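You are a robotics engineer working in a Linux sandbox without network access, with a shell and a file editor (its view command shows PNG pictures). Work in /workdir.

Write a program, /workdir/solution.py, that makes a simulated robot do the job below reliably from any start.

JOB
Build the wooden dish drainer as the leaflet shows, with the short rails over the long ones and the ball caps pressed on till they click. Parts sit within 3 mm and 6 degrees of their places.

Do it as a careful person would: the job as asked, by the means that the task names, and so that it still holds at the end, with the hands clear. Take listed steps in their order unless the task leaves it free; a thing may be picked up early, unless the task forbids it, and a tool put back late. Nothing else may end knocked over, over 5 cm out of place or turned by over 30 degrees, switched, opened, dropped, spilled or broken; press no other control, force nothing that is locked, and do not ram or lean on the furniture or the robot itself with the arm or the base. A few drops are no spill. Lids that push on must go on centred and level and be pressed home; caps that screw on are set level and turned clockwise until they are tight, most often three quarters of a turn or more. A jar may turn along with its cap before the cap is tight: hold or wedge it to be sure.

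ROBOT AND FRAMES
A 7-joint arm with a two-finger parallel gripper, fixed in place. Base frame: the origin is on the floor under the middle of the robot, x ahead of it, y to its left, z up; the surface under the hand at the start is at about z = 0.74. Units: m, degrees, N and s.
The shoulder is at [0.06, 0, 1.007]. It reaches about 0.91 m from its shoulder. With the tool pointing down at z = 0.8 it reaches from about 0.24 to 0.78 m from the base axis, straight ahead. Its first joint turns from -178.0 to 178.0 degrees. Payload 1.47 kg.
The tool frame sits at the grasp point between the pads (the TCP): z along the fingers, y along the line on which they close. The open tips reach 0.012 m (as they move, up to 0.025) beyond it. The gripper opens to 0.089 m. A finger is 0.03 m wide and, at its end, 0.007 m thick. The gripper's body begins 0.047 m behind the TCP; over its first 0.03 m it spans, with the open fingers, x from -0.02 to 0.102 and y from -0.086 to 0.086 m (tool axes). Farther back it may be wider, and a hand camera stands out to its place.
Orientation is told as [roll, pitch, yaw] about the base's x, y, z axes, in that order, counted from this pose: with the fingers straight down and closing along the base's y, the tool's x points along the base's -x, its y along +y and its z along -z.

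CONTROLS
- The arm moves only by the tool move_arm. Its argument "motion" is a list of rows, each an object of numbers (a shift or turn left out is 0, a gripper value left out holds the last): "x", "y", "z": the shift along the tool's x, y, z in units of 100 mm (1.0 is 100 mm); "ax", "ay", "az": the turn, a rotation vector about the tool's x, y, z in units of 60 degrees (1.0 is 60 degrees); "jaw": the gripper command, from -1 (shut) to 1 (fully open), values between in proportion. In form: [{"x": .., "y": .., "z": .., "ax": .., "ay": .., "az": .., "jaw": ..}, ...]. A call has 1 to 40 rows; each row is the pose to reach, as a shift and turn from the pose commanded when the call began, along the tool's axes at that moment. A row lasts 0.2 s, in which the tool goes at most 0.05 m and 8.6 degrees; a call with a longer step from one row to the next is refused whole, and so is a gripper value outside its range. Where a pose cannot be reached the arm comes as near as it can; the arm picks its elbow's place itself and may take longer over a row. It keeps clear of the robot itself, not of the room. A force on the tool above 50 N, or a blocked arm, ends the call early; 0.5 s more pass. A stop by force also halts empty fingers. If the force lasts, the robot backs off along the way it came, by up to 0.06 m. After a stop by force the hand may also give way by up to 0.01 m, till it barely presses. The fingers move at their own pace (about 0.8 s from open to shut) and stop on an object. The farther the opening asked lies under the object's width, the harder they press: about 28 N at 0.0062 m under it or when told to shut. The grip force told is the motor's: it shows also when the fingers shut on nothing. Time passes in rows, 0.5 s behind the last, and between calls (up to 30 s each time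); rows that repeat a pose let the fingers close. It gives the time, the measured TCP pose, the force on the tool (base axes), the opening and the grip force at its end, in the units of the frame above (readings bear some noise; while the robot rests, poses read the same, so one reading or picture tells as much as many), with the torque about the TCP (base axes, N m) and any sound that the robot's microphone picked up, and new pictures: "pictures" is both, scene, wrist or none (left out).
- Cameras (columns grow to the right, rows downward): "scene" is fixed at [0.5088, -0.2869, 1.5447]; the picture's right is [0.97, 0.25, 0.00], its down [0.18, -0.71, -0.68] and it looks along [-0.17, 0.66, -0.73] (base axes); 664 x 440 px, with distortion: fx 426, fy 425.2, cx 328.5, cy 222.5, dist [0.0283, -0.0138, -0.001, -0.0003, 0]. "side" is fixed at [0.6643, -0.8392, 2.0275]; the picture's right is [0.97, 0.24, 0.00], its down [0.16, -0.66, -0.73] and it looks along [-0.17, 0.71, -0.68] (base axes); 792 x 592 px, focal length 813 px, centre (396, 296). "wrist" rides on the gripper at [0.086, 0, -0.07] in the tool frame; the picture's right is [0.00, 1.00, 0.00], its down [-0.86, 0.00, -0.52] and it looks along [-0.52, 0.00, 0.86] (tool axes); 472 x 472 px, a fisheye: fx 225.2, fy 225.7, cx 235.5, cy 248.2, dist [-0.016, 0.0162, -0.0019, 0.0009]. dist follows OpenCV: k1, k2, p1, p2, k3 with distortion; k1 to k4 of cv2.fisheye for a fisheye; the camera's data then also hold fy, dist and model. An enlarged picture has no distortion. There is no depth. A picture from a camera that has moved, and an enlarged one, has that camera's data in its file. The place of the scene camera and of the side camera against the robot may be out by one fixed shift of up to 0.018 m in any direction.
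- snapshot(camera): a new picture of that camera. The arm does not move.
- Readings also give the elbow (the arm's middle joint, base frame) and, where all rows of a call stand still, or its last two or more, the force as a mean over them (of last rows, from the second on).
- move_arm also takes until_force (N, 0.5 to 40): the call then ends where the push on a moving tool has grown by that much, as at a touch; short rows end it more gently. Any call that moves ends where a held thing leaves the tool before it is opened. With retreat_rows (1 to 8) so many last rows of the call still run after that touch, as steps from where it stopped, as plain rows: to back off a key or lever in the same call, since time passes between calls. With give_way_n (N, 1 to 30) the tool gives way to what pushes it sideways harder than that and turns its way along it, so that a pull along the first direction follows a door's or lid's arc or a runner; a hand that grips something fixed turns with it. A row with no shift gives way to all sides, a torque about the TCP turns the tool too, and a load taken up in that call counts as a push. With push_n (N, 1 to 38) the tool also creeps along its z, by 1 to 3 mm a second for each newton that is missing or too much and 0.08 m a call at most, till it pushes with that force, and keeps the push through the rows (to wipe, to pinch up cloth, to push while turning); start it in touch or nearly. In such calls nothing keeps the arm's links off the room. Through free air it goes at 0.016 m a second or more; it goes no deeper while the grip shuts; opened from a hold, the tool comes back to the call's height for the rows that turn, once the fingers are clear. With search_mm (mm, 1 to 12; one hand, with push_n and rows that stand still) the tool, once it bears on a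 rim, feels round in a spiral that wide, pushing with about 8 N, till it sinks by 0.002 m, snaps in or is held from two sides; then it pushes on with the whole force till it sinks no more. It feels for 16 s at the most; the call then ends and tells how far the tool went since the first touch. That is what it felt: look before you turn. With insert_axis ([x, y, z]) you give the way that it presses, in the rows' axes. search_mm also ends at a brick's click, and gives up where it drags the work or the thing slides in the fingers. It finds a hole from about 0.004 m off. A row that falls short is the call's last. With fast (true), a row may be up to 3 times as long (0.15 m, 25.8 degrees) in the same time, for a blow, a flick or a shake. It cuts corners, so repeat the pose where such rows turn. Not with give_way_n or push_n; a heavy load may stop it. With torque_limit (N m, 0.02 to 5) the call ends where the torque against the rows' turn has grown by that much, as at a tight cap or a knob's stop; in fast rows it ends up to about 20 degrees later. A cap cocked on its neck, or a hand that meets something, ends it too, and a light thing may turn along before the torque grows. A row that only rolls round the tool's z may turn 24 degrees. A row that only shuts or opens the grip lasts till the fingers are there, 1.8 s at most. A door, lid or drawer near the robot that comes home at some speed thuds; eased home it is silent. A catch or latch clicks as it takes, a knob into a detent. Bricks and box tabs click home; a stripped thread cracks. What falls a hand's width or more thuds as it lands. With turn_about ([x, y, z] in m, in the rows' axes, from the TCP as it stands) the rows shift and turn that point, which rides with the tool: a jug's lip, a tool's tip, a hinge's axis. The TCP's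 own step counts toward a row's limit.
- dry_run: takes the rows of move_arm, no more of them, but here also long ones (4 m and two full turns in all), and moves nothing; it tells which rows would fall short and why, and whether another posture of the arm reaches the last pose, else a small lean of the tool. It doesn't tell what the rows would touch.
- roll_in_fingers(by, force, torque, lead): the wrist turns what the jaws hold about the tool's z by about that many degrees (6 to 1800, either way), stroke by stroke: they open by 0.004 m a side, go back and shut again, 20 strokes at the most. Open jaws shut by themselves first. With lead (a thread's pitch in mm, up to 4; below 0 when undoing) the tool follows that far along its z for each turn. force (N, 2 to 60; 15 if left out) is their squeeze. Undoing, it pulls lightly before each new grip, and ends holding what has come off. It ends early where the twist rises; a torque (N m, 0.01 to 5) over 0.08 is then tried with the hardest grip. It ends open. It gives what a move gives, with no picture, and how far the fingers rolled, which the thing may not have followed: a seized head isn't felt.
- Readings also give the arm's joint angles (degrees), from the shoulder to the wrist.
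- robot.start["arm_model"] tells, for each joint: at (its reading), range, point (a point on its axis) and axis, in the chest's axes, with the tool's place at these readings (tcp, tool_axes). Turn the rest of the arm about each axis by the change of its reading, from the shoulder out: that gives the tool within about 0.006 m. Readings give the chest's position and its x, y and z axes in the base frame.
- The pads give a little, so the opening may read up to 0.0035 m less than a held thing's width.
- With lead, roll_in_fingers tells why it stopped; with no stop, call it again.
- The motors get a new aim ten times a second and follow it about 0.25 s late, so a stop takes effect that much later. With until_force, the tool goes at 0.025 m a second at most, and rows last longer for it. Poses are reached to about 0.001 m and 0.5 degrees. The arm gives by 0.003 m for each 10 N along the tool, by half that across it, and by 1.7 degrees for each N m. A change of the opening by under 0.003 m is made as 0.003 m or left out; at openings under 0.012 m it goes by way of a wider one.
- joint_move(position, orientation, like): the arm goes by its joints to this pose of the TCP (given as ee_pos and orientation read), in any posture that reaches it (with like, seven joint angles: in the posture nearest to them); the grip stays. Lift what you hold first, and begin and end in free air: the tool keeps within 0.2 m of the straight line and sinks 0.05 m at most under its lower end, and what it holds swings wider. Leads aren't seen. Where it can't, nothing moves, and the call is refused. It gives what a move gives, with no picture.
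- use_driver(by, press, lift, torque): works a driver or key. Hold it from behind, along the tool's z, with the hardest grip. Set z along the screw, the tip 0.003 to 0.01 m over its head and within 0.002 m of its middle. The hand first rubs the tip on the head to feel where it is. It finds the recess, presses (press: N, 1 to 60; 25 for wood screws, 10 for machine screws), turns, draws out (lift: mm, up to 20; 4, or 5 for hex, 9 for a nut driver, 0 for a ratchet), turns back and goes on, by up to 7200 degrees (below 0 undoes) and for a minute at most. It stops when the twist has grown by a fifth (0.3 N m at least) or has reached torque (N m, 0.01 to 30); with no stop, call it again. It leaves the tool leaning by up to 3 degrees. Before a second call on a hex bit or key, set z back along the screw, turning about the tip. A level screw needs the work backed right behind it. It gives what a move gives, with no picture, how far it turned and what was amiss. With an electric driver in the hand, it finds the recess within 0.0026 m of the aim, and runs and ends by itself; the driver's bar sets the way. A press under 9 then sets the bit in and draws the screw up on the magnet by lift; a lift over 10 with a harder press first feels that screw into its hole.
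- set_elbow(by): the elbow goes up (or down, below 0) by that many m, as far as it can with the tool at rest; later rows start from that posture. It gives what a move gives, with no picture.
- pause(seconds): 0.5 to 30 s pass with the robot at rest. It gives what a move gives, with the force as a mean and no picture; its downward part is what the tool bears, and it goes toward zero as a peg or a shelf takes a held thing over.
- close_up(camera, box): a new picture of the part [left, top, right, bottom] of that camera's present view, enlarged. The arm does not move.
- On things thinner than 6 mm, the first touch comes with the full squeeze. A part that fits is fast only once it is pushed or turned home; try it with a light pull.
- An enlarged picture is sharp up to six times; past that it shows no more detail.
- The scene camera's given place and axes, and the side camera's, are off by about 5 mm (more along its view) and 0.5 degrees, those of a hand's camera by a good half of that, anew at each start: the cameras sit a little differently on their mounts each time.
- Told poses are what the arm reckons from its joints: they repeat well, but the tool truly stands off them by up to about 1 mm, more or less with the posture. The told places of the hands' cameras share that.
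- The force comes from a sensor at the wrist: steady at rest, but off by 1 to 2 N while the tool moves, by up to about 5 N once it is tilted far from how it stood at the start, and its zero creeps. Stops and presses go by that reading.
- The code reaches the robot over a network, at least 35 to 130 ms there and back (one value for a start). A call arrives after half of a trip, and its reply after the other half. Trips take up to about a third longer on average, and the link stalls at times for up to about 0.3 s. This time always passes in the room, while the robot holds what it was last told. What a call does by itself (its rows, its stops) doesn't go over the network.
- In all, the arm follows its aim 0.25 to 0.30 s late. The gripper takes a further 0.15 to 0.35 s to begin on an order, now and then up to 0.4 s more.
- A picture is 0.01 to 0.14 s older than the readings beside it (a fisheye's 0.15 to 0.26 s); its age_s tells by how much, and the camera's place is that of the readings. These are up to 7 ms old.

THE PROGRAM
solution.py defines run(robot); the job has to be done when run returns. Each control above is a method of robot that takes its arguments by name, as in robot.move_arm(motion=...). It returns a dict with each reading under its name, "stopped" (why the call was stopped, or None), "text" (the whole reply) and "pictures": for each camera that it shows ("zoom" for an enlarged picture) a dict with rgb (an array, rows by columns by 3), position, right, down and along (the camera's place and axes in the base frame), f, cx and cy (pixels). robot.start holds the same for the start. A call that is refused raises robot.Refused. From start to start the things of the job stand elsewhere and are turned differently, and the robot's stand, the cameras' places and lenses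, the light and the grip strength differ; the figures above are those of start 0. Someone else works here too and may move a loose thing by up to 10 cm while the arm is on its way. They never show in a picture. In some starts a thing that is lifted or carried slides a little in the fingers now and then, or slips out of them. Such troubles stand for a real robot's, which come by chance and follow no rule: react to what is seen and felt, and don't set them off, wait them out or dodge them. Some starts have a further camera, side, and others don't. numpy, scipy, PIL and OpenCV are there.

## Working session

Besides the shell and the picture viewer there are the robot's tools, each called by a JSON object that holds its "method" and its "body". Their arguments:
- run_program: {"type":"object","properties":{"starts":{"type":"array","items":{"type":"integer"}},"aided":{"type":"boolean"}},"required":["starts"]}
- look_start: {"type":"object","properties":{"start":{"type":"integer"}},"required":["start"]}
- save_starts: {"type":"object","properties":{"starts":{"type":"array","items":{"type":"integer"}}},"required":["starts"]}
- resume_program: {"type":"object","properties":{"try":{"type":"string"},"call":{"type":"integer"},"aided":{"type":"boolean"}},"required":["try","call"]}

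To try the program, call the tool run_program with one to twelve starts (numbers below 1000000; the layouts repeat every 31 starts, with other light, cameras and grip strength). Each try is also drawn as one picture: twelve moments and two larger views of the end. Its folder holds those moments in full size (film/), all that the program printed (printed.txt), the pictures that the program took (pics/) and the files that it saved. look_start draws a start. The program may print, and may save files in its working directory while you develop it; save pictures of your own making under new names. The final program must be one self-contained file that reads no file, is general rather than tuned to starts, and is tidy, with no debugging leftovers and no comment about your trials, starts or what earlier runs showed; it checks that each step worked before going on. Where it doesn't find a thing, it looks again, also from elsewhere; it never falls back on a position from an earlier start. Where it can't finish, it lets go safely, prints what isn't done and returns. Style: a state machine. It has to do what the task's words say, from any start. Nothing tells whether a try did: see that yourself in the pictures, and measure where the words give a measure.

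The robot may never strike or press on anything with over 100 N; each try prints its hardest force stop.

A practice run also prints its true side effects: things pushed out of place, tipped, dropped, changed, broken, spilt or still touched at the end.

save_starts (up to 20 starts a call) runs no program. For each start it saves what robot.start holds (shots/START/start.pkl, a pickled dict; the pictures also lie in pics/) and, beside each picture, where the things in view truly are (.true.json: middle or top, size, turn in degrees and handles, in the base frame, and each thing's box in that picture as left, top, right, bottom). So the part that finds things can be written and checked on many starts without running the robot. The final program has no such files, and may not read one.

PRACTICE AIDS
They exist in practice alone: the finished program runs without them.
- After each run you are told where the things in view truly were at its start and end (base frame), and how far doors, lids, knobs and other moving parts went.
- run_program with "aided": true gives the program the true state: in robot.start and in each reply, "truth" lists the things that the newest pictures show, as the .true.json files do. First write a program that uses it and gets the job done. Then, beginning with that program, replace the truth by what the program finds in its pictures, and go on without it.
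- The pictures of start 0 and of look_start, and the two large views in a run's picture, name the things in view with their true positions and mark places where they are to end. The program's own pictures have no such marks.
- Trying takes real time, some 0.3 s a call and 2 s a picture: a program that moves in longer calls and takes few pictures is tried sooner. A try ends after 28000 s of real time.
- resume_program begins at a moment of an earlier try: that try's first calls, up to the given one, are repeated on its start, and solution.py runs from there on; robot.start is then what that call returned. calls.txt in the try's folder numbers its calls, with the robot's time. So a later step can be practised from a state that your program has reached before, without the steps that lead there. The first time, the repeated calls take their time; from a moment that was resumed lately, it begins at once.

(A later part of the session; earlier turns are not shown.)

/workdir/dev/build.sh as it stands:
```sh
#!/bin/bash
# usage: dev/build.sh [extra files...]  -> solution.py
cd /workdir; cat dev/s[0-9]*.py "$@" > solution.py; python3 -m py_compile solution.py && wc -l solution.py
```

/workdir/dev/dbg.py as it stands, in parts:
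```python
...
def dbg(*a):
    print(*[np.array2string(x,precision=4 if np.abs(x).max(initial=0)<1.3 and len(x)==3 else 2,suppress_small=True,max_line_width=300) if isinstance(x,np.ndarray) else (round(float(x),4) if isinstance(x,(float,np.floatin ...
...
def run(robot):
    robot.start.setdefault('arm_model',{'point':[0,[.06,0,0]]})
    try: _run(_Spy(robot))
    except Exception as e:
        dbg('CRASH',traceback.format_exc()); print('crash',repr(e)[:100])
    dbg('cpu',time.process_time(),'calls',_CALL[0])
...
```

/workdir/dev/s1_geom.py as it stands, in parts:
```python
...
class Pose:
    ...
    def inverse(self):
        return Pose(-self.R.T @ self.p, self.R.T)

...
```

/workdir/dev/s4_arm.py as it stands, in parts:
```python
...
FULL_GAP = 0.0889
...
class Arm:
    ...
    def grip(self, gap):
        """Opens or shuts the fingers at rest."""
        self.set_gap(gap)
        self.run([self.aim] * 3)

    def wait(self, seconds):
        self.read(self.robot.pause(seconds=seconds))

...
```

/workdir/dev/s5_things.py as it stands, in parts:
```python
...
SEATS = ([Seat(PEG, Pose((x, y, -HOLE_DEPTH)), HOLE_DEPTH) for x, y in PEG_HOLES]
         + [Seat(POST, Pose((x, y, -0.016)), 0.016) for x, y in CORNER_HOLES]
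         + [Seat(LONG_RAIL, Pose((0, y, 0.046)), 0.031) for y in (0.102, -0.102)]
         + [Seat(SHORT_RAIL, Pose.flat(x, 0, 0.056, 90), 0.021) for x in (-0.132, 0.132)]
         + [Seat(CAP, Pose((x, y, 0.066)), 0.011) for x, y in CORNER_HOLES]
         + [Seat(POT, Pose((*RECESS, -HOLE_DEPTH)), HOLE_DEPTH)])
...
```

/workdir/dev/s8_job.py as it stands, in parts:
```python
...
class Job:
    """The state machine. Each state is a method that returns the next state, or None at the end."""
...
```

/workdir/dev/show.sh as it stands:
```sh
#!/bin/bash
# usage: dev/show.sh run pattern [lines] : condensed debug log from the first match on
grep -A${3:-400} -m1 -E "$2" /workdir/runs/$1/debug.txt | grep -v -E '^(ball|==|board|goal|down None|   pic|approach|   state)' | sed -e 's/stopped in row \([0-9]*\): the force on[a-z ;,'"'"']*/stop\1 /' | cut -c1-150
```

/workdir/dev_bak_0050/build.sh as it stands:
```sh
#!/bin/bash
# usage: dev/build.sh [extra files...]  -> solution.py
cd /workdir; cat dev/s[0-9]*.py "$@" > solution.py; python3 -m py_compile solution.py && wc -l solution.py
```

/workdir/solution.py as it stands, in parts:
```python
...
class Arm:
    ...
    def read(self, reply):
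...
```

```bash
cd /workdir && cat > dev/sum.sh <<'EOF'
#!/bin/bash
# usage: dev/sum.sh runprefix : troubles of each run
for d in /workdir/runs/$1*; do echo "## $(basename $d) $(grep -c 'CLICK True' $d/debug.txt) clicks; $(tail -1 $d/debug.txt); $(cat $d/printed.txt | tr '\n' ' ' | cut -c1-150)"
grep -E "SETBACK|CRASH|SLID|!!|SEARCH|^shift|^hunt|CLICK False|PRESS" $d/debug.txt | grep -v "snap$" | sed -e 's/stopped in row \([0-9]*\): /stop\1 /' | cut -c1-${2:-140}
grep "^final" $d/debug.txt | awk '{s=0; for(i=1;i<=NF;i++) if ($i=="TRUE-est") s=i; if(!s) s=NF+1; if (m==""||$(s-1)<m) {m=$(s-1); n=$2" "$3}} END {print "   min final share",m,n}'
done
EOF
chmod +x dev/sum.sh; dev/sum.sh 017; grep -h -E "^(touch|CLICK)" runs/017_*/debug.txt | paste - - | cut -c1-130 | head -24
```

```text
## 017_start33 4 clicks; cpu 211.6749 calls 561; The dish drainer is built. 
PRESS None [1.2042 0.5938 0.4406] [-1.03  0.13  4.57]
   !! call 103 move_arm stop9 the held thing left the tool; the commanded pose is now the measured one None
SETBACK Setback('stop9 the held thing left the tool; the commanded pose is now the measured one') 
hunt [ 0.5502 -0.1279  0.772 ] [(np.float64(0.53), array([ 0.581, -0.15 ,  0.764])), (np.float64(0.52), array([ 0.581, -0.151,  0.763])), (n
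shift inf 10.5506
PRESS None [-0.2544  0.2388 -0.3472] [-1.37  0.1   5.33]
PRESS None [ 1.74  0.36 -0.12] [-0.7  -0.21  5.3 ]
SETBACK Setback('a ball cap is not where it was') 
SETBACK Setback('a ball cap is not where it was') 
hunt [0.3161 0.1135 0.772 ] [(np.float64(-0.09), array([0.36 , 0.031, 0.753]))]
PRESS None [ 1.88  0.22 -0.66] [-0.49 -0.16  5.29]
PRESS None [ 0.0802  1.0356 -0.3897] [-0.63 -0.22  7.  ]
PRESS None [ 1.67 -0.61 -0.61] [-0.36  0.51  6.6 ]
   min final share 0.4294 cutlery pot
## 017_start35 4 clicks; cpu 160.3005 calls 484; The dish drainer is built. 
PRESS None [-0.0514 -0.4527  0.0459] [-0.68 -0.32  4.08]
PRESS None [ 0.0058 -0.4952 -0.424 ] [-1.46 -0.55  5.1 ]
PRESS None [-0.0994  0.044  -0.0238] [-1.64 -0.64  5.54]
   min final share 0.3333 post [-0.03
## 017_start36 4 clicks; cpu 161.4249 calls 507; The dish drainer is built. 
SLID peg [0.333  0.4913 0.7741] [-0.93 -0.61  2.38 -0.43 -0.47  0.  ] 128 0.6845
PRESS None [1.08 2.15 3.99] [-0.21 -0.14  7.55]
PRESS None [ 0.1341  0.5171 -0.4496] [-1.38 -1.36  4.34]
PRESS None [-0.5356 -0.0051 -0.0694] [-0.15 -0.28  3.85]
PRESS None [ 1.35  0.92 -0.83] [ 0.08 -0.26  4.51]
SLID cutlery pot [0.471  0.3986 0.8473] [ 0.23 -0.74 -2.71  0.08  0.13  0.01] 242 0.5052
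   min final share 0.3846 cutlery pot
## 017_start37 4 clicks; cpu 187.0568 calls 543; The dish drainer is built. 
   !! call 44 move_arm stop11 the held thing left the tool; the commanded pose is now the measured one None
SETBACK Setback('stop11 the held thing left the tool; the commanded pose is now the measured one') 
hunt [0.4581 0.4559 0.772 ] [(np.float64(0.51), array([0.46 , 0.433, 0.769])), (np.float64(0.49), array([0.46 , 0.43 , 0.769])), (np.float64
shift inf 11.0796
PRESS None [-0.0281 -0.0942  0.1744] [-1.06 -1.71  4.8 ]
PRESS None [ 0.48  1.32 -0.45] [-0.19 -0.79  5.63]
PRESS None [ 0.7181  1.196  -0.2463] [-0.81 -0.35  5.35]
PRESS None [0.88 1.65 0.39] [-0.12 -0.05  5.7 ]
hunt [0.6308 0.1863 0.772 ] [(np.float64(-0.18), array([0.726, 0.032, 0.753]))]
PRESS None [2.28 1.65 0.12] [ 0.28 -0.2   5.98]
   min final share 0.3104 cutlery pot
## 017_start38 4 clicks; cpu 202.4224 calls 543; The dish drainer is built. 
PRESS None [-0.2881 -0.8848  0.6204] [-0.4  -1.13  5.03]
PRESS None [-0.4532  0.1928  0.0706] [-0.07 -0.43  2.87]
SLID long rail [0.551 0.479 0.856] [ 2.34 -0.16  1.13 -0.04 -2.26  0.18] 208 0.6582
hunt [0.6664 0.1505 0.772 ] [(np.float64(-0.12), array([0.788, 0.14 , 0.765]))]
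   !! call 422 move_arm stop18 the held thing left the tool; the commanded pose is now the measured one None
SETBACK Setback('stop18 the held thing left the tool; the commanded pose is now the measured one') 
hunt [0.5906 0.2325 0.772 ] [(np.float64(-0.03), array([0.578, 0.259, 0.753]))]
shift inf 70.0126
shift inf 19.6507
   min final share 0.4212 cutlery pot
## 017_start39 4 clicks; cpu 169.1833 calls 516; The dish drainer is built. 
PRESS None [0.1754 0.257  0.5029] [-0.47 -1.16  5.25]
PRESS None [0.67 1.33 9.43] [-0.05 -0.43  7.96]
SETBACK Setback('a ball cap does not go in') 
PRESS None [ 1.1948  0.2654 -0.7931] [-0.1  -0.25  5.65]
PRESS None [1.25 2.38 0.06] [-0.06 -0.67  6.51]
hunt [0.561  0.2564 0.772 ] [(np.float64(-0.21), array([0.767, 0.276, 0.753]))]
shift 50.0611 4.7823
SLID cutlery pot [0.439  0.4628 0.8495] [-3.09  0.27  0.51 -0.07 -0.4   0.  ] 273 0.5571
   min final share 0.375 cutlery pot
touch [ 0.0422 -0.0228 -0.3044] False	CLICK True [ 4.84  0.68 -1.7 ] [-1.8  -0.62 17.76]
touch [ 0.3995 -0.4137 -1.0044] False	CLICK True [ 4.1  -0.41 -2.1 ] [-1.59  0.12 18.27]
touch [-0.0627 -0.0705 -1.1044] False	CLICK True [ 2.74  0.33 -2.3 ] [-4.08 -1.38 19.81]
touch [-0.0206 -0.0457 -1.0044] False	CLICK True [ 2.68 -1.35 -2.3 ] [-4.21  1.13 19.68]
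touch [-0.4028 -0.1962 -0.4044] False	CLICK True [ 4.9  2.  -1.5] [-1.62 -1.29 18.61]
touch [ 0.4481 -0.15   -0.3044] False	CLICK True [ 4.95 -0.25 -1.6 ] [-1.89  0.7  18.57]
touch [-0.4175 -0.7462 -0.4044] True	CLICK True [ 3.38  2.15 -0.4 ] [-1.97 -1.19 19.6 ]
touch [ 0.6273 -0.0716 -0.5044] True	CLICK True [ 4.53 -0.97 -0.7 ] [-1.62  0.24 19.79]
touch [ 0.5247  0.1622 -0.8293] False	CLICK True [ 2.82  3.56 -2.43] [-0.93 -2.11 16.6 ]
touch [ 0.0421 -0.1497 -1.1044] False	CLICK True [ 3.24  2.35 -2.3 ] [-1.85 -1.41 17.36]
touch [ 0.3126  0.5482 -0.9044] False	CLICK True [ 1.41  3.15 -2.5 ] [-1.73 -3.74 18.47]
touch [-0.3168 -0.1689 -0.9044] False	CLICK True [ 2.08  2.23 -2.1 ] [-3.43 -3.27 18.97]
touch [-0.0883 -0.1388 -0.4293] False	CLICK True [ 2.21  3.96 -2.03] [-0.57 -1.69 17.03]
touch [ 0.0915 -0.1405 -0.8044] False	CLICK True [ 2.99  2.56 -2.1 ] [-1.61 -1.33 17.55]
touch [-0.0121 -0.5919 -0.8044] False	CLICK True [ 0.89  2.21 -2.  ] [-1.49 -4.89 19.1 ]
touch [ 0.2573 -0.6712 -0.8044] False	CLICK True [ 2.36  1.23 -2.1 ] [-3.71 -2.28 19.  ]
touch [ 0.3675  0.5394 -0.6293] False	CLICK True [ 2.67  3.74 -1.93] [-1.02 -1.91 17.44]
touch [ 0.3661  0.5146 -0.5293] False	CLICK True [ 3.97  3.11 -1.83] [-1.85 -1.03 17.57]
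touch [ 0.1563  0.3145 -0.9044] False	CLICK True [ 1.96  3.11 -2.1 ] [-2.14 -3.97 18.87]
touch [ 0.4077  0.2776 -0.9044] False	CLICK True [ 3.11  1.78 -1.8 ] [-3.94 -2.04 19.43]
touch [-0.2809  0.005  -0.5293] False	CLICK True [ 2.12  4.1  -2.03] [-0.68 -2.05 17.39]
touch [-0.1127 -0.2076 -0.6293] False	CLICK True [ 2.99  3.49 -2.23] [-1.98 -1.82 17.39]
touch [ 0.0989  0.0068 -0.7044] False	CLICK True [ 0.4   2.81 -2.  ] [-1.27 -4.25 19.17]
touch [-0.1154  0.1257 -0.8044] False	CLICK True [ 2.28  2.43 -2.2 ] [-2.94 -3.4  19.15]
```

View /workdir/runs/017_start33/film.png

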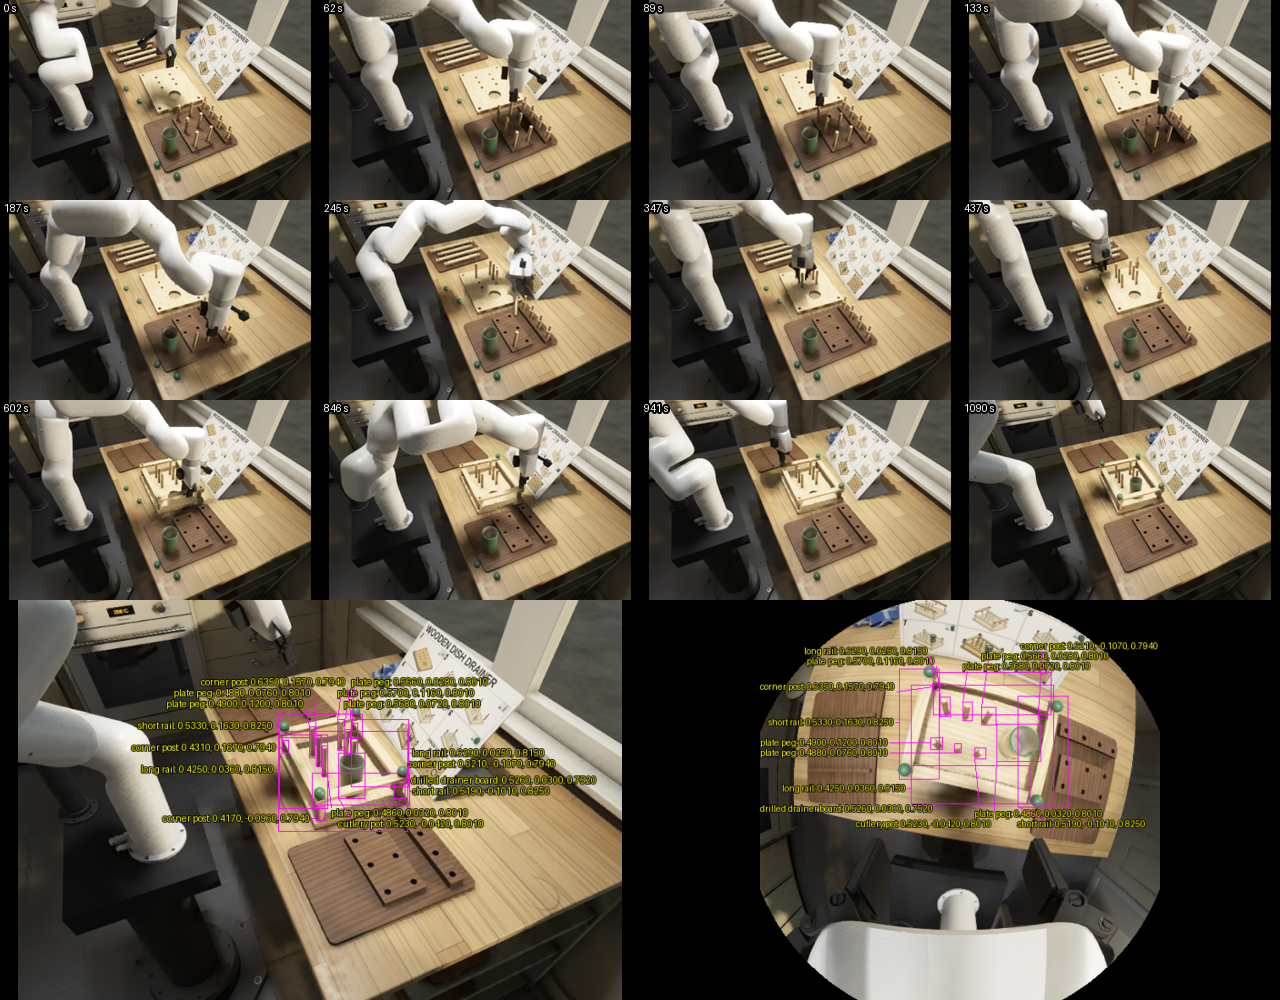

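```bash
cd /workdir
cat > dev/final.py <<'EOF'
import glob,re,sys
lines=''.join(open(f).read() for f in sorted(glob.glob('/workdir/dev/s[0-9]*.py'))).split('\n')
out=[]
for l in lines:
    if re.match(r'\s*dbg',l):
        if out[-1].rstrip().endswith(':') and 'SLID' in l: out.pop()
        continue
    out.append(l)
s='\n'.join(out); assert 'dbg' not in s and 'traceback' not in s
open(sys.argv[1] if len(sys.argv)>1 else '/workdir/solution.py','w').write(s)
for i,l in enumerate(out):
    if len(l)>120: print('long',i+1,l.strip()[:80])
print(len(out),'lines')
EOF
cat > dev/final.sh <<'EOF'
#!/bin/bash
cd /workdir; python3 dev/final.py "$@" && python3 -m py_compile ${1:-solution.py} && python3 -m pyflakes ${1:-solution.py} 2>&1 | head
EOF
chmod +x dev/final.sh; dev/final.sh /tmp/final.py; cp -r dev dev_bak_0200
dev/show.sh 017_start33 "not where it was" 0; grep -n -E "^(ball|study ball|measure|hunt|SETBACK|approach ball)" runs/017_start33/debug.txt | cut -c1-170 | head -50
```

```text
long 663 return [grasp for grasp in grasps if min(box.distance(grasp.tool.inverse()(body)
long 1391 for twist, lean, further, above, aside in self.rng.uniform([-140, -15, 0, 0, -25
long 1485 slides = [(x, 0, z, 0, pitch, 0) for z in (0, 4, 8) for x, pitch in ((0, 0), (4,
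long 1510 return search.run(centre, spread, 0.0008, 12000) if part.kind is CAP else search
long 1661 found = [(-np.linalg.norm(ball - centre), CAP.pose_at(ball, Z)) for ball in eyes
1892 lines
python3.13: No module named pyflakes
SETBACK Setback('a ball cap is not where it was') 
9:ball [0.3185 0.1139 0.753 ] 0.839
10:ball [ 0.3515 -0.0001  0.753 ] 0.8319
11:ball [ 0.3485 -0.4111  0.753 ] 0.7177
12:ball [ 0.3035 -0.3421  0.753 ] 0.6054
110:SETBACK Setback('stopped in row 9: the held thing left the tool; the commanded pose is now the measured one') 
116:hunt [ 0.5502 -0.1279  0.772 ] [(np.float64(0.53), array([ 0.581, -0.15 ,  0.764])), (np.float64(0.52), array([ 0.581, -0.151,  0.763])), (np.float64(0.52), array([ 0
119:measure 0.6013 [(0.6, 98), (0.59, 97), (0.59, 98), (0.59, 98), (0.58, 97), (0.58, 97), (0.58, 97)] [0.06 0.02 0.04 0.04 0.09 0.  ]
136:measure 0.4918 [(0.49, 180), (0.48, 1), (0.36, 170), (0.36, 170), (0.35, 174), (0.34, 174), (0.33, 173)] [0.03 0.03 0.07 0.05 0.04 0.  ]
353:ball [ 0.3515 -0.0001  0.753 ] 0.7766
354:ball [ 0.3515 -0.0031  0.753 ] 0.799
355:ball [ 0.3485 -0.0031  0.753 ] 0.7722
357:measure 0.7778 [(0.78, 1), (0.72, 7), (0.7, 13), (0.69, 14), (0.69, 11), (0.69, 7), (0.68, 11)] [0.03 0.03 0.05 0.58 0.52 0.  ]
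358:study ball cap [ 0.3494 -0.0013  0.7392] [ 0.   -0.02 -0.15 -0.99 -0.03  0.  ] 241 0.5995
364:approach ball cap [ 0.3495 -0.0008  0.7392] [0.32 0.16 0.   0.   0.   0.  ] 95 0.754
393:ball [0.3185 0.1139 0.753 ] 0.7999
394:ball [0.3155 0.1139 0.753 ] 0.7216
395:ball [0.3155 0.1139 0.753 ] 0.8
397:measure 0.8265 [(0.83, 2), (0.75, 13), (0.75, 9), (0.75, 16), (0.75, 8), (0.75, 9), (0.74, 20)] [0.03 0.03 0.06 0.64 0.63 0.  ]
398:study ball cap [0.3163 0.1134 0.7393] [ 0.    0.15 -0.3  -0.94 -2.25  0.  ] 218 0.5707
404:approach ball cap [0.3182 0.1138 0.7393] [2.15 0.31 0.   0.   0.   0.  ] 36 0.2535
406:SETBACK Setback('a ball cap is not where it was') 
412:measure -0.0519 [(-0.05, 62), (-0.05, 22), (-0.05, 62), (-0.05, 32), (-0.05, 63), (-0.05, 5), (-0.06, 25)] [0.16 0.1  0.07 0.8  0.55 0.  ]
413:study ball cap [0.3206 0.1161 0.7307] [ 0.02  0.18 -0.33  1.23  0.91  0.  ] 73 0.1931
415:SETBACK Setback('a ball cap is not where it was') 
421:ball [0.3601 0.0315 0.753 ] 0.9032
422:hunt [0.3161 0.1135 0.772 ] [(np.float64(-0.09), array([0.36 , 0.031, 0.753]))]
424:ball [0.3601 0.0315 0.753 ] 0.6239
425:ball [0.3601 0.0315 0.753 ] 0.8
426:ball [0.3601 0.0315 0.753 ] 0.7837
428:measure 0.8352 [(0.84, 1), (0.75, 14), (0.74, 8), (0.71, 11), (0.71, 10), (0.71, 16), (0.7, 18)] [0.03 0.03 0.06 0.5  0.53 0.  ]
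429:study ball cap [0.3603 0.032  0.7393] [-0.03 -0.13 -0.23 -1.01 -0.79  0.  ] 265 0.6658
435:approach ball cap [0.3607 0.0321 0.7393] [0.26 0.24 0.   0.   0.   0.  ] 93 0.75
464:ball [ 0.3005 -0.3421  0.753 ] 0.8
465:ball [ 0.2975 -0.3421  0.753 ] 0.8
466:ball [ 0.3005 -0.3421  0.753 ] 0.8
468:measure 0.871 [(0.87, 1), (0.82, 8), (0.79, 9), (0.79, 9), (0.79, 10), (0.78, 9), (0.76, 179)] [0.03 0.03 0.06 0.61 0.59 0.  ]
469:study ball cap [ 0.2998 -0.343   0.739 ] [ 0.05 -0.09  0.13 -0.02 -0.51  0.  ] 241 0.641
475:approach ball cap [ 0.2997 -0.343   0.739 ] [-0.36 -0.02  0.    0.    0.    0.  ] 60 0.7692
504:ball [ 0.3485 -0.4111  0.753 ] 0.8
505:ball [ 0.3485 -0.4111  0.753 ] 0.8
506:ball [ 0.3485 -0.4111  0.753 ] 0.8
507:measure 0.7811 [(0.78, 4), (0.76, 7), (0.74, 8), (0.74, 8), (0.73, 13), (0.72, 11), (0.71, 7)] [0.03 0.03 0.06 0.64 0.59 0.  ]
508:study ball cap [ 0.3478 -0.4116  0.739 ] [ 0.13 -0.07 -0.01  1.43 -2.78  0.  ] 241 0.6276
514:approach ball cap [ 0.3479 -0.4121  0.739 ] [-0.07 -0.09  0.    0.    0.    0.  ] 82 0.6613
544:measure 0.7875 [(0.79, 1), (0.73, 1), (0.64, 7), (0.64, 7), (0.64, 7), (0.62, 9), (0.6, 7)] [0.03 0.02 0.04 0.03 0.03 0.  ]
```

```bash
cd /workdir && grep -B12 -A25 "does not go in" runs/017_start39/debug.txt | grep -v -E "^(==|   state)" | cut -c1-150; dev/show.sh 017_start38 "call 422" 75
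```

```text
shut 0.0256 [ 0.11  0.36 -0.77] [-0.07  0.04  0.  ]
goal [ 46.19   0.7    0.86  -6.27  -7.79 140.63]
board [-0.0626 -0.7775  0.    ] 0.0908 137 0.6062
stayed ball cap [0.5473 0.5054 0.8662] [-0.47 -0.3   0.16  0.06 -0.16 -0.01] 108 0.5143
   pic 50 tilt 0.3 
pin post [0.5469 0.5059 0.748 ] [ 0.21  0.24  0.   -0.11 -0.1   0.  ] 73 0.7019
   pic 51 tilt 0.2 TRUE-est [ 0.1  1.  -0.5] tilt 0 yaw 37.0
in stopped in row 5: the force on [ 0.07  0.73 10.23] [ 0.25 -0.01  0.75]
PRESS None [0.67 1.33 9.43] [-0.05 -0.43  7.96]
SETBACK Setback('a ball cap does not go in') 
goal [ 46.25   0.7    0.86  -6.11  -7.71 140.66]
board [-0.4162 -0.066   0.    ] 0.0251 128 0.5664
stayed ball cap [0.5475 0.5058 0.8662] [-0.65 -0.26 -0.17  0.14 -0.24 -0.02] 114 0.5672
   pic 52 tilt 0.2 
pin post [0.5459 0.5061 0.748 ] [-0.2  -0.26  0.   -0.61  0.38  0.  ] 65 0.6311
   pic 53 tilt 0.7 TRUE-est [ 0.5  0.7 -0.5] tilt 0 yaw 37.0
in stopped in row 5: the force on [0.19 0.77 7.91] [ 0.02 -0.15  0.31]
PRESS None [ 1.1948  0.2654 -0.7931] [-0.1  -0.25  5.65]
board [0.6304 0.0311 0.    ] -0.1043 135 0.6818
seated ball cap [0.5469 0.5059 0.8306] [-0.22  0.42  0.58 -0.05 -0.25  0.  ] 90 0.6618
   pic 54 tilt 0.3 
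touch [-0.1127 -0.2076 -0.6293] False
   !! call 375 move_arm None snap
CLICK True [ 2.99  3.49 -2.23] [-1.98 -1.82 17.39]
   !! call 422 move_arm stopped in row 18: the held thing left the tool; the commanded pose is now the measured one None
SETBACK Setback('stopped in row 18: the held thing left the tool; the commanded pose is now the measured one') 
hunt [0.5906 0.2325 0.772 ] [(np.float64(-0.03), array([0.578, 0.259, 0.753]))]
measure 0.8259 [(0.83, 108), (0.69, 106), (0.68, 113), (0.68, 9), (0.67, 115), (0.67, 9), (0.67, 86)] [0.06 0.04 0.04 0.27 0.29 0.  ]
study ball cap [0.5795 0.2487 0.7557] [-0.05 -0.14  0.24 -0.41 -1.26  0.  ] 241 0.4398
shift inf 70.0126
hold 70.0126 [ 27.04   0.58   0.77   0.    -0.   107.96]
shut 0.0269 [ 0.02 -0.5  -0.25] [0.07 0.03 0.02]
rest None [-0.25 -0.08 -6.28] [ 1.7 -1.7  2.6]
measure 0.7378 [(0.74, 61), (0.73, 62), (0.68, 23), (0.66, 23), (0.66, 9), (0.66, 60), (0.66, 33)] [0.06 0.04 0.05 0.32 0.33 0.  ]
study ball cap [0.7066 0.0949 0.7727] [ 0.2   0.13 -0.16  0.19  0.78  0.  ] 251 0.6676
shift inf 19.6507
hold 19.6507 [   7.48    0.65    0.8   -16.01    9.21 -119.91]
shut 0.0253 [-0.09 -0.23  1.  ] [0.06 0.01 0.  ]
rest None [ 0.75  0.29 -5.08] [ 0.9 -1.3  4.9]
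measure 0.8231 [(0.82, 2), (0.72, 8), (0.71, 11), (0.7, 14), (0.7, 11), (0.7, 10), (0.69, 12)] [0.03 0.03 0.05 0.49 0.55 0.  ]
study ball cap [0.7033 0.0916 0.7666] [ 0.04 -0.01 -0.2  -0.02 -1.33  0.  ] 237 0.5955
hold 2.5955 [ 8.12  0.65  0.8   0.   -0.    6.88]
shut 0.0256 [-0.04 -0.52 -0.34] [0.06 0.01 0.02]
stayed ball cap [0.4832 0.2434 0.8666] [ 0.08  0.54 -0.2  -0.05 -0.21  0.  ] 146 0.7725
pin post [0.4831 0.2468 0.748 ] [-0.27  0.28  0.    0.3   0.23  0.  ] 63 0.6632
in stop8 [0.651  0.4984 0.7203] [-0.26 -0.02  1.13]
```

```bash
cd /workdir && cat dev/e6.py | head -40; for f in runs/01[1-7]*/debug.txt; do grep -H -B6 "left the tool; the commanded pose is now the measured one None" $f | grep -E "(==|left the tool)" | tail -2 | cut -c1-110 | tr '\n' ' ' | sed -e 's/runs\///g; s/\/debug.txt//g' ; [ $(grep -c "left the tool" $f) -gt 0 ] && echo; done 2>/dev/null | head -30
```

```text
import random
def _job_run(self):
    state=self.find_board; rnd=random.Random(int(abs(self.arm.pose.p[0])*1e4)+int(self.robot.start['pictures']['wrist']['rgb'].sum())%1000)
    drops={rnd.randrange(0,3),rnd.randrange(3,6),rnd.randrange(6,10),rnd.randrange(6,10),rnd.randrange(10,14),14}
    skipped=[]; cases=[]
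    def choose():
        taken=[p.seat for p in self.world.parts]+skipped
        self.seat=next((s for s in SEATS if s not in taken),None)
        if self.seat is None: return None
        loose=[p for p in self.world.parts if p.kind is self.seat.kind and not p.seat]
        self.part=min(loose,key=lambda p:np.linalg.norm(p.middle-self.world.board.p))
        return self.approach
    self.choose=choose
    while state:
        dbg('==',state.__name__,self.arm.reply['time_s'],self.arm.joints)
        try:
            if state.__name__=='carry' and SEATS.index(self.seat) in drops:
                goal=self.pilot.placing_pose(self.world.board@self.seat.pose).shifted((self.seat.entry+.012)*Z)
                cloud=skin(self.pilot.carried_boxes()); relief=Relief(self.world.solids(but=self.part))
                rows=self.pilot.route(self.pilot.lifted(goal,cloud,relief),cloud,relief)
                n=rnd.randrange(1,len(rows)); st=self.arm.run(rows[:n])
                if st: raise Setback(st)
                self.arm.grip(self.part.kind.width+.006)
                raise Setback('injected: left the tool')
            state=state()
        except Setback as e:
            dbg('SETBACK',self.part and self.part.kind.name,str(e))
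            skipped.append(self.seat); self.world.parts.remove(self.part)
            if 'left the tool' in str(e):
                was=self.arm.pose@self.pilot.grip if self.pilot.load else self.part.pose
                self.pilot.load=None
                self.robot.pause(seconds=3); first=_CALL[0]; self.arm.resync()
                self.pilot.rise(.03)
                target=at_height(was(self.part.kind.middle),TABLE+.02); views=[]; tools=[]
                for k in range(3):
                    try:
                        self.pilot.travel(self.eyes.vantage(target,views,.25),FULL_GAP)
                    except Setback as e2:










013_start0-== carry peg 180.8 [20.6 25.1 -0.6 95.6  0.4 59.4  4.9] 013_start0:   !! call 99 move_arm stopped in row 9: the held thing left the tool; the commanded 
017_start33-== carry peg 190.7 [-27.3  23.1 -10.   99.1   4.2  58.3  -8.7] 017_start33:   !! call 103 move_arm stopped in row 9: the held thing left the tool; the command 
017_start37-== carry peg 96.9 [ 21.6  20.2   2.1 103.1  -0.7  56.7  -6.1] 017_start37:   !! call 44 move_arm stopped in row 11: the held thing left the tool; the command 
017_start38-== carry ball cap 763.1 [-27.8  59.1  45.5  86.6 -20.3  18.1 -36.6] 017_start38:   !! call 422 move_arm stopped in row 18: the held thing left the tool; the comman 
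```

```bash
cd /workdir && cat > dev/e9.py <<'EOF'

# ---- development only: drops injected in mid-carry
import random
_RATE={'peg':.3,'post':.35,'long rail':.4,'short rail':.4,'ball cap':.5,'cutlery pot':.5}
if os.environ.get('RATE'): _RATE=eval(os.environ['RATE'])
_carry=Job.carry
def _drop_carry(self):
    if not hasattr(self,'_rnd'):
        self._rnd=random.Random(int(self.robot.start['pictures']['wrist']['rgb'].sum())); self._done=[]
    if self.seat in self._done: return _carry(self)
    self._done.append(self.seat)
    if self._rnd.random()>_RATE[self.part.kind.name]: return _carry(self)
    arm=self.arm; run=arm.run
    def bad(poses,**k):
        arm.run=run
        n=self._rnd.randrange(2,max(3,len(poses)-2)); back=arm.aim.inverse(); rows=[]
        if n>34:
            st=run(poses[:n-30]); poses=poses[n-30:]; n=30; back=arm.aim.inverse()
        for i,pose in enumerate(poses[:n+2]):
            step=back@pose; v=np.r_[step.p*10,Rotation.from_matrix(step.R).as_rotvec(degrees=True)/60]
            rows.append(dict(zip(("x","y","z","ax","ay","az"),v.tolist()),jaw=arm.jaw if i<n-2 else float(2*(self.part.kind.width+.007)/FULL_GAP-1)))
        arm.read(self.robot.move_arm(motion=rows)); arm.aim=arm.pose if arm.reply['stopped'] else poses[len(rows)-1]
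        arm.wait(.5); arm.grip(0)
        dbg('INJECT',self.part.kind.name,SEATS.index(self.seat),n,len(poses),'call',_CALL[0])
        return 'injected drop'
    arm.run=bad
    try: return _carry(self)
    finally: arm.run=run
_drop_carry.__name__='carry'; Job.carry=_drop_carry
EOF
sed -i 's/|CLICK False|PRESS"/|CLICK False|INJECT"/' dev/sum.sh
dev/build.sh dev/dbg.py dev/e9.py
```

```text
2017 solution.py
```

{"method": "run_program", "body": {"starts": [62,63,65,71,72,73], "aided": true}}

```text
start 62: the program ran to its end; ended at 1378 s after 675 calls; force stops 0; side effects: none; picture: runs/018_start62/film.png
truly, at the start (base frame, m): drilled drainer board middle [0.341, 0.489, 0.752], turned -40.0 degrees; plate peg middle [0.463, 0.258, 0.807], turned -45.0 degrees; plate peg middle [0.513, 0.208, 0.807], turned -45.0 degrees; plate peg middle [0.562, 0.159, 0.807], turned -45.0 degrees; plate peg middle [0.506, 0.3, 0.807], turned -45.0 degrees; plate peg middle [0.555, 0.251, 0.807], turned -45.0 degrees; plate peg middle [0.605, 0.201, 0.807], turned -45.0 degrees; corner post middle [0.55, 0.369, 0.8], turned -45.0 degrees; corner post middle [0.591, 0.328, 0.8], turned -45.0 degrees; corner post middle [0.632, 0.287, 0.8], turned -45.0 degrees; corner post middle [0.673, 0.246, 0.8], turned -45.0 degrees; long rail middle [-0.01, 0.739, 0.767], turned 59.0 degrees; short rail middle [0.038, 0.71, 0.767], turned 59.0 degrees; long rail middle [0.086, 0.681, 0.767], turned 59.0 degrees; short rail middle [0.134, 0.652, 0.767], turned 59.0 degrees; cutlery pot middle [0.482, 0.121, 0.807], turned 156.0 degrees
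truly, at the end (base frame, m): drilled drainer board middle [0.341, 0.489, 0.752], turned -40.0 degrees; plate peg middle [0.333, 0.547, 0.801], turned 38.0 degrees; plate peg middle [0.248, 0.515, 0.801], turned -10.0 degrees; plate peg middle [0.315, 0.458, 0.801], turned 50.0 degrees; plate peg middle [0.3, 0.576, 0.801], turned -52.0 degrees; plate peg middle [0.367, 0.52, 0.801], turned -81.0 degrees; plate peg middle [0.282, 0.486, 0.801], turned 50.0 degrees; corner post middle [0.306, 0.652, 0.794], turned 50.0 degrees; corner post middle [0.508, 0.482, 0.794], turned 80.0 degrees; corner post middle [0.174, 0.496, 0.794], turned 145.0 degrees; corner post middle [0.376, 0.326, 0.794], turned -4.0 degrees; long rail middle [0.517, 0.262, 0.773], turned -140.0 degrees; short rail middle [0.038, 0.71, 0.767], turned 59.0 degrees; long rail middle [0.407, 0.567, 0.815], turned 140.0 degrees; short rail middle [0.134, 0.652, 0.767], turned 59.0 degrees; cutlery pot middle [0.482, 0.121, 0.807], turned 156.0 degrees
Not done: 1 x long rail, 2 x short rail, 4 x ball cap, 1 x cutlery pot still to be fitted (a long rail does not go in).

start 63: the program ran to its end; ended at 1586 s after 800 calls; force stops 0; side effects: none; picture: runs/018_start63/film.png
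truly, at the start (base frame, m): drilled drainer board middle [0.413, 0.015, 0.752], turned -90.0 degrees; plate peg middle [0.41, -0.245, 0.807], turned -90.0 degrees; plate peg middle [0.41, -0.315, 0.807], turned -90.0 degrees; plate peg middle [0.41, -0.385, 0.807], turned -90.0 degrees; plate peg middle [0.47, -0.245, 0.807], turned -90.0 degrees; plate peg middle [0.47, -0.315, 0.807], turned -90.0 degrees; plate peg middle [0.47, -0.385, 0.807], turned -90.0 degrees; corner post middle [0.55, -0.228, 0.8], turned -90.0 degrees; corner post middle [0.55, -0.286, 0.8], turned -90.0 degrees; corner post middle [0.55, -0.344, 0.8], turned -90.0 degrees; corner post middle [0.55, -0.402, 0.8], turned -90.0 degrees; long rail middle [0.448, 0.392, 0.767], turned 3.0 degrees; short rail middle [0.451, 0.336, 0.767], turned 3.0 degrees; long rail middle [0.454, 0.28, 0.767], turned 3.0 degrees; short rail middle [0.456, 0.224, 0.767], turned 3.0 degrees; cutlery pot middle [0.315, -0.346, 0.807], turned -175.0 degrees
truly, at the end (base frame, m): drilled drainer board middle [0.413, 0.015, 0.752], turned -90.0 degrees; plate peg middle [0.452, 0.103, 0.801], turned -44.0 degrees; plate peg middle [0.453, 0.015, 0.801], turned 0.0 degrees; plate peg middle [0.372, 0.059, 0.801], turned 64.0 degrees; plate peg middle [0.452, 0.059, 0.801], turned 0.0 degrees; plate peg middle [0.372, 0.103, 0.801], turned 90.0 degrees; plate peg middle [0.372, 0.015, 0.801], turned 85.0 degrees; corner post middle [0.514, 0.148, 0.794], turned 1.0 degrees; corner post middle [0.516, -0.116, 0.794], turned -93.0 degrees; corner post middle [0.31, 0.146, 0.794], turned 90.0 degrees; corner post middle [0.311, -0.118, 0.794], turned -86.0 degrees; long rail middle [0.311, 0.015, 0.815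], turned -90.0 degrees; short rail middle [0.413, -0.117, 0.825], turned 0.0 degrees; long rail middle [0.515, 0.016, 0.815], turned -90.0 degrees; short rail middle [0.412, 0.147, 0.825], turned 0.0 degrees; cutlery pot middle [0.414, -0.058, 0.801], turned 155.0 degrees
The dish drainer is built.

start 65: the program ran to its end; ended at 424 s after 221 calls; force stops 0; side effects: none; picture: runs/018_start65/film.png
truly, at the start (base frame, m): drilled drainer board middle [0.47, 0.407, 0.752], turned -35.0 degrees; plate peg middle [0.605, 0.187, 0.807], turned -45.0 degrees; plate peg middle [0.654, 0.138, 0.807], turned -45.0 degrees; plate peg middle [0.704, 0.088, 0.807], turned -45.0 degrees; plate peg middle [0.647, 0.23, 0.807], turned -45.0 degrees; plate peg middle [0.697, 0.18, 0.807], turned -45.0 degrees; plate peg middle [0.746, 0.131, 0.807], turned -45.0 degrees; corner post middle [0.692, 0.298, 0.8], turned -45.0 degrees; corner post middle [0.733, 0.257, 0.8], turned -45.0 degrees; corner post middle [0.774, 0.216, 0.8], turned -45.0 degrees; corner post middle [0.815, 0.175, 0.8], turned -45.0 degrees; long rail middle [0.148, 0.663, 0.767], turned 39.0 degrees; short rail middle [0.184, 0.62, 0.767], turned 39.0 degrees; long rail middle [0.219, 0.576, 0.767], turned 39.0 degrees; short rail middle [0.254, 0.532, 0.767], turned 39.0 degrees; cutlery pot middle [0.633, 0.032, 0.807], turned -45.0 degrees
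truly, at the end (base frame, m): drilled drainer board middle [0.47, 0.407, 0.752], turned -35.0 degrees; plate peg middle [0.456, 0.465, 0.801], turned -65.0 degrees; plate peg middle [0.374, 0.425, 0.801], turned -5.0 degrees; plate peg middle [0.446, 0.375, 0.801], turned -79.0 degrees; plate peg middle [0.421, 0.491, 0.801], turned -5.0 degrees; plate peg middle [0.493, 0.44, 0.801], turned -80.0 degrees; plate peg middle [0.41, 0.4, 0.801], turned 55.0 degrees; corner post middle [0.421, 0.567, 0.794], turned 55.0 degrees; corner post middle [0.743, 0.42, 0.75], turned -64.0 degrees; corner post middle [0.774, 0.216, 0.8], turned -45.0 degrees; corner post middle [0.815, 0.175, 0.8], turned -45.0 degrees; long rail middle [0.148, 0.663, 0.767], turned 39.0 degrees; short rail middle [0.184, 0.62, 0.767], turned 39.0 degrees; long rail middle [0.219, 0.576, 0.767], turned 39.0 degrees; short rail middle [0.254, 0.532, 0.767], turned 39.0 degrees; cutlery pot middle [0.633, 0.032, 0.807], turned -45.0 degrees
Not done: 3 x post, 2 x long rail, 2 x short rail, 4 x ball cap, 1 x cutlery pot still to be fitted (a post lies where the hand cannot take it).

start 71: the program ran to its end; ended at 1581 s after 763 calls; force stops 0; side effects: none; picture: runs/018_start71/film.png
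truly, at the start (base frame, m): drilled drainer board middle [0.32, 0.48, 0.752], turned -51.0 degrees; plate peg middle [0.499, 0.293, 0.807], turned -45.0 degrees; plate peg middle [0.548, 0.244, 0.807], turned -45.0 degrees; plate peg middle [0.598, 0.194, 0.807], turned -45.0 degrees; plate peg middle [0.541, 0.336, 0.807], turned -45.0 degrees; plate peg middle [0.59, 0.286, 0.807], turned -45.0 degrees; plate peg middle [0.64, 0.237, 0.807], turned -45.0 degrees; corner post middle [0.586, 0.404, 0.8], turned -45.0 degrees; corner post middle [0.627, 0.363, 0.8], turned -45.0 degrees; corner post middle [0.668, 0.322, 0.8], turned -45.0 degrees; corner post middle [0.709, 0.281, 0.8], turned -45.0 degrees; long rail middle [0.051, 0.762, 0.767], turned 42.0 degrees; short rail middle [0.088, 0.721, 0.767], turned 42.0 degrees; long rail middle [0.125, 0.679, 0.767], turned 42.0 degrees; short rail middle [0.162, 0.637, 0.767], turned 42.0 degrees; cutlery pot middle [0.528, 0.181, 0.807], turned 105.0 degrees
truly, at the end (base frame, m): drilled drainer board middle [0.32, 0.48, 0.752], turned -51.0 degrees; plate peg middle [0.295, 0.574, 0.801], turned -6.0 degrees; plate peg middle [0.351, 0.506, 0.801], turned -7.0 degrees; plate peg middle [0.261, 0.489, 0.801], turned 39.0 degrees; plate peg middle [0.323, 0.54, 0.801], turned 24.0 degrees; plate peg middle [0.233, 0.523, 0.801], turned -49.0 degrees; plate peg middle [0.289, 0.455, 0.801], turned 42.0 degrees; corner post middle [0.315, 0.647, 0.794], turned 58.0 degrees; corner post middle [0.483, 0.444, 0.794], turned 24.0 degrees; corner post middle [0.157, 0.518, 0.794], turned 39.0 degrees; corner post middle [0.325, 0.314, 0.794], turned 39.0 degrees; long rail middle [0.241, 0.416, 0.815],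 turned -50.0 degrees; short rail middle [0.404, 0.379, 0.825], turned -141.0 degrees; long rail middle [0.398, 0.546, 0.815], turned 129.0 degrees; short rail middle [0.236, 0.583, 0.825], turned 39.0 degrees; cutlery pot middle [0.528, 0.181, 0.807], turned 105.0 degrees
Not done: 2 x ball cap, 1 x cutlery pot still to be fitted (a ball cap lies where the hand cannot take it).

start 72: the program ran to its end; ended at 445 s after 233 calls; force stops 0; side effects: none; picture: runs/018_start72/film.png
truly, at the start (base frame, m): drilled drainer board middle [0.531, 0.138, 0.752], turned -98.0 degrees; plate peg middle [0.46, -0.095, 0.807], turned -90.0 degrees; plate peg middle [0.46, -0.165, 0.807], turned -90.0 degrees; plate peg middle [0.46, -0.235, 0.807], turned -90.0 degrees; plate peg middle [0.52, -0.095, 0.807], turned -90.0 degrees; plate peg middle [0.52, -0.165, 0.807], turned -90.0 degrees; plate peg middle [0.52, -0.235, 0.807], turned -90.0 degrees; corner post middle [0.6, -0.078, 0.8], turned -90.0 degrees; corner post middle [0.6, -0.136, 0.8], turned -90.0 degrees; corner post middle [0.6, -0.194, 0.8], turned -90.0 degrees; corner post middle [0.6, -0.252, 0.8], turned -90.0 degrees; long rail middle [0.505, 0.591, 0.767], turned -11.0 degrees; short rail middle [0.494, 0.536, 0.767], turned -11.0 degrees; long rail middle [0.484, 0.481, 0.767], turned -11.0 degrees; short rail middle [0.473, 0.426, 0.767], turned -11.0 degrees; cutlery pot middle [0.37, -0.225, 0.807], turned -90.0 degrees
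truly, at the end (base frame, m): drilled drainer board middle [0.531, 0.138, 0.752], turned -98.0 degrees; plate peg middle [0.576, 0.176, 0.801], turned 4.0 degrees; plate peg middle [0.504, 0.23, 0.801], turned -53.0 degrees; plate peg middle [0.491, 0.144, 0.801], turned -8.0 degrees; plate peg middle [0.583, 0.219, 0.801], turned -54.0 degrees; plate peg middle [0.57, 0.132, 0.801], turned -23.0 degrees; plate peg middle [0.498, 0.187, 0.801], turned -8.0 degrees; corner post middle [0.67, 0.078, 0.75], turned 147.0 degrees; corner post middle [0.6, -0.136, 0.8], turned -90.0 degrees; corner post middle [0.6, -0.194, 0.8], turned -90.0 degrees; corner post middle [0.6, -0.252, 0.8], turned -90.0 degrees; long rail middle [0.505, 0.591, 0.767], turned -11.0 degrees; short rail middle [0.494, 0.536, 0.767], turned -11.0 degrees; long rail middle [0.484, 0.481, 0.767], turned -11.0 degrees; short rail middle [0.473, 0.426, 0.767], turned -11.0 degrees; cutlery pot middle [0.37, -0.225, 0.807], turned -90.0 degrees
Not done: 4 x post, 2 x long rail, 2 x short rail, 4 x ball cap, 1 x cutlery pot still to be fitted (a post lies where the hand cannot take it).

start 73: the program ran to its end; ended at 1170 s after 606 calls; force stops 0; side effects: none; picture: runs/018_start73/film.png
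truly, at the start (base frame, m): drilled drainer board middle [0.51, -0.05, 0.752], turned -90.0 degrees; plate peg middle [0.46, -0.295, 0.807], turned -90.0 degrees; plate peg middle [0.46, -0.365, 0.807], turned -90.0 degrees; plate peg middle [0.46, -0.435, 0.807], turned -90.0 degrees; plate peg middle [0.52, -0.295, 0.807], turned -90.0 degrees; plate peg middle [0.52, -0.365, 0.807], turned -90.0 degrees; plate peg middle [0.52, -0.435, 0.807], turned -90.0 degrees; corner post middle [0.6, -0.278, 0.8], turned -90.0 degrees; corner post middle [0.6, -0.336, 0.8], turned -90.0 degrees; corner post middle [0.6, -0.394, 0.8], turned -90.0 degrees; corner post middle [0.6, -0.452, 0.8], turned -90.0 degrees; long rail middle [0.488, 0.346, 0.767], turned -1.0 degrees; short rail middle [0.487, 0.29, 0.767], turned -1.0 degrees; long rail middle [0.486, 0.234, 0.767], turned -1.0 degrees; short rail middle [0.485, 0.178, 0.767], turned -1.0 degrees; cutlery pot middle [0.359, -0.393, 0.807], turned 150.0 degrees
truly, at the end (base frame, m): drilled drainer board middle [0.51, -0.05, 0.752], turned -90.0 degrees; plate peg middle [0.55, -0.006, 0.801], turned -120.0 degrees; plate peg middle [0.47, 0.038, 0.801], turned -45.0 degrees; plate peg middle [0.47, -0.05, 0.801], turned -105.0 degrees; plate peg middle [0.55, 0.038, 0.801], turned -60.0 degrees; plate peg middle [0.55, -0.05, 0.801], turned -120.0 degrees; plate peg middle [0.47, -0.006, 0.801], turned -120.0 degrees; corner post middle [0.612, 0.082, 0.794], turned 0.0 degrees; corner post middle [0.612, -0.182, 0.794], turned -30.0 degrees; corner post middle [0.408, 0.082, 0.794], turned 0.0 degrees; corner post middle [0.408, -0.182, 0.794], turned 0.0 degrees; long rail middle [0.408, -0.049, 0.815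], turned -90.0 degrees; short rail middle [0.487, 0.29, 0.767], turned -1.0 degrees; long rail middle [0.612, -0.05, 0.815], turned 90.0 degrees; short rail middle [0.485, 0.178, 0.767], turned -1.0 degrees; cutlery pot middle [0.359, -0.393, 0.807], turned 150.0 degrees
Not done: 1 x long rail, 2 x short rail, 4 x ball cap, 1 x cutlery pot still to be fitted (a long rail is not where it was).
```

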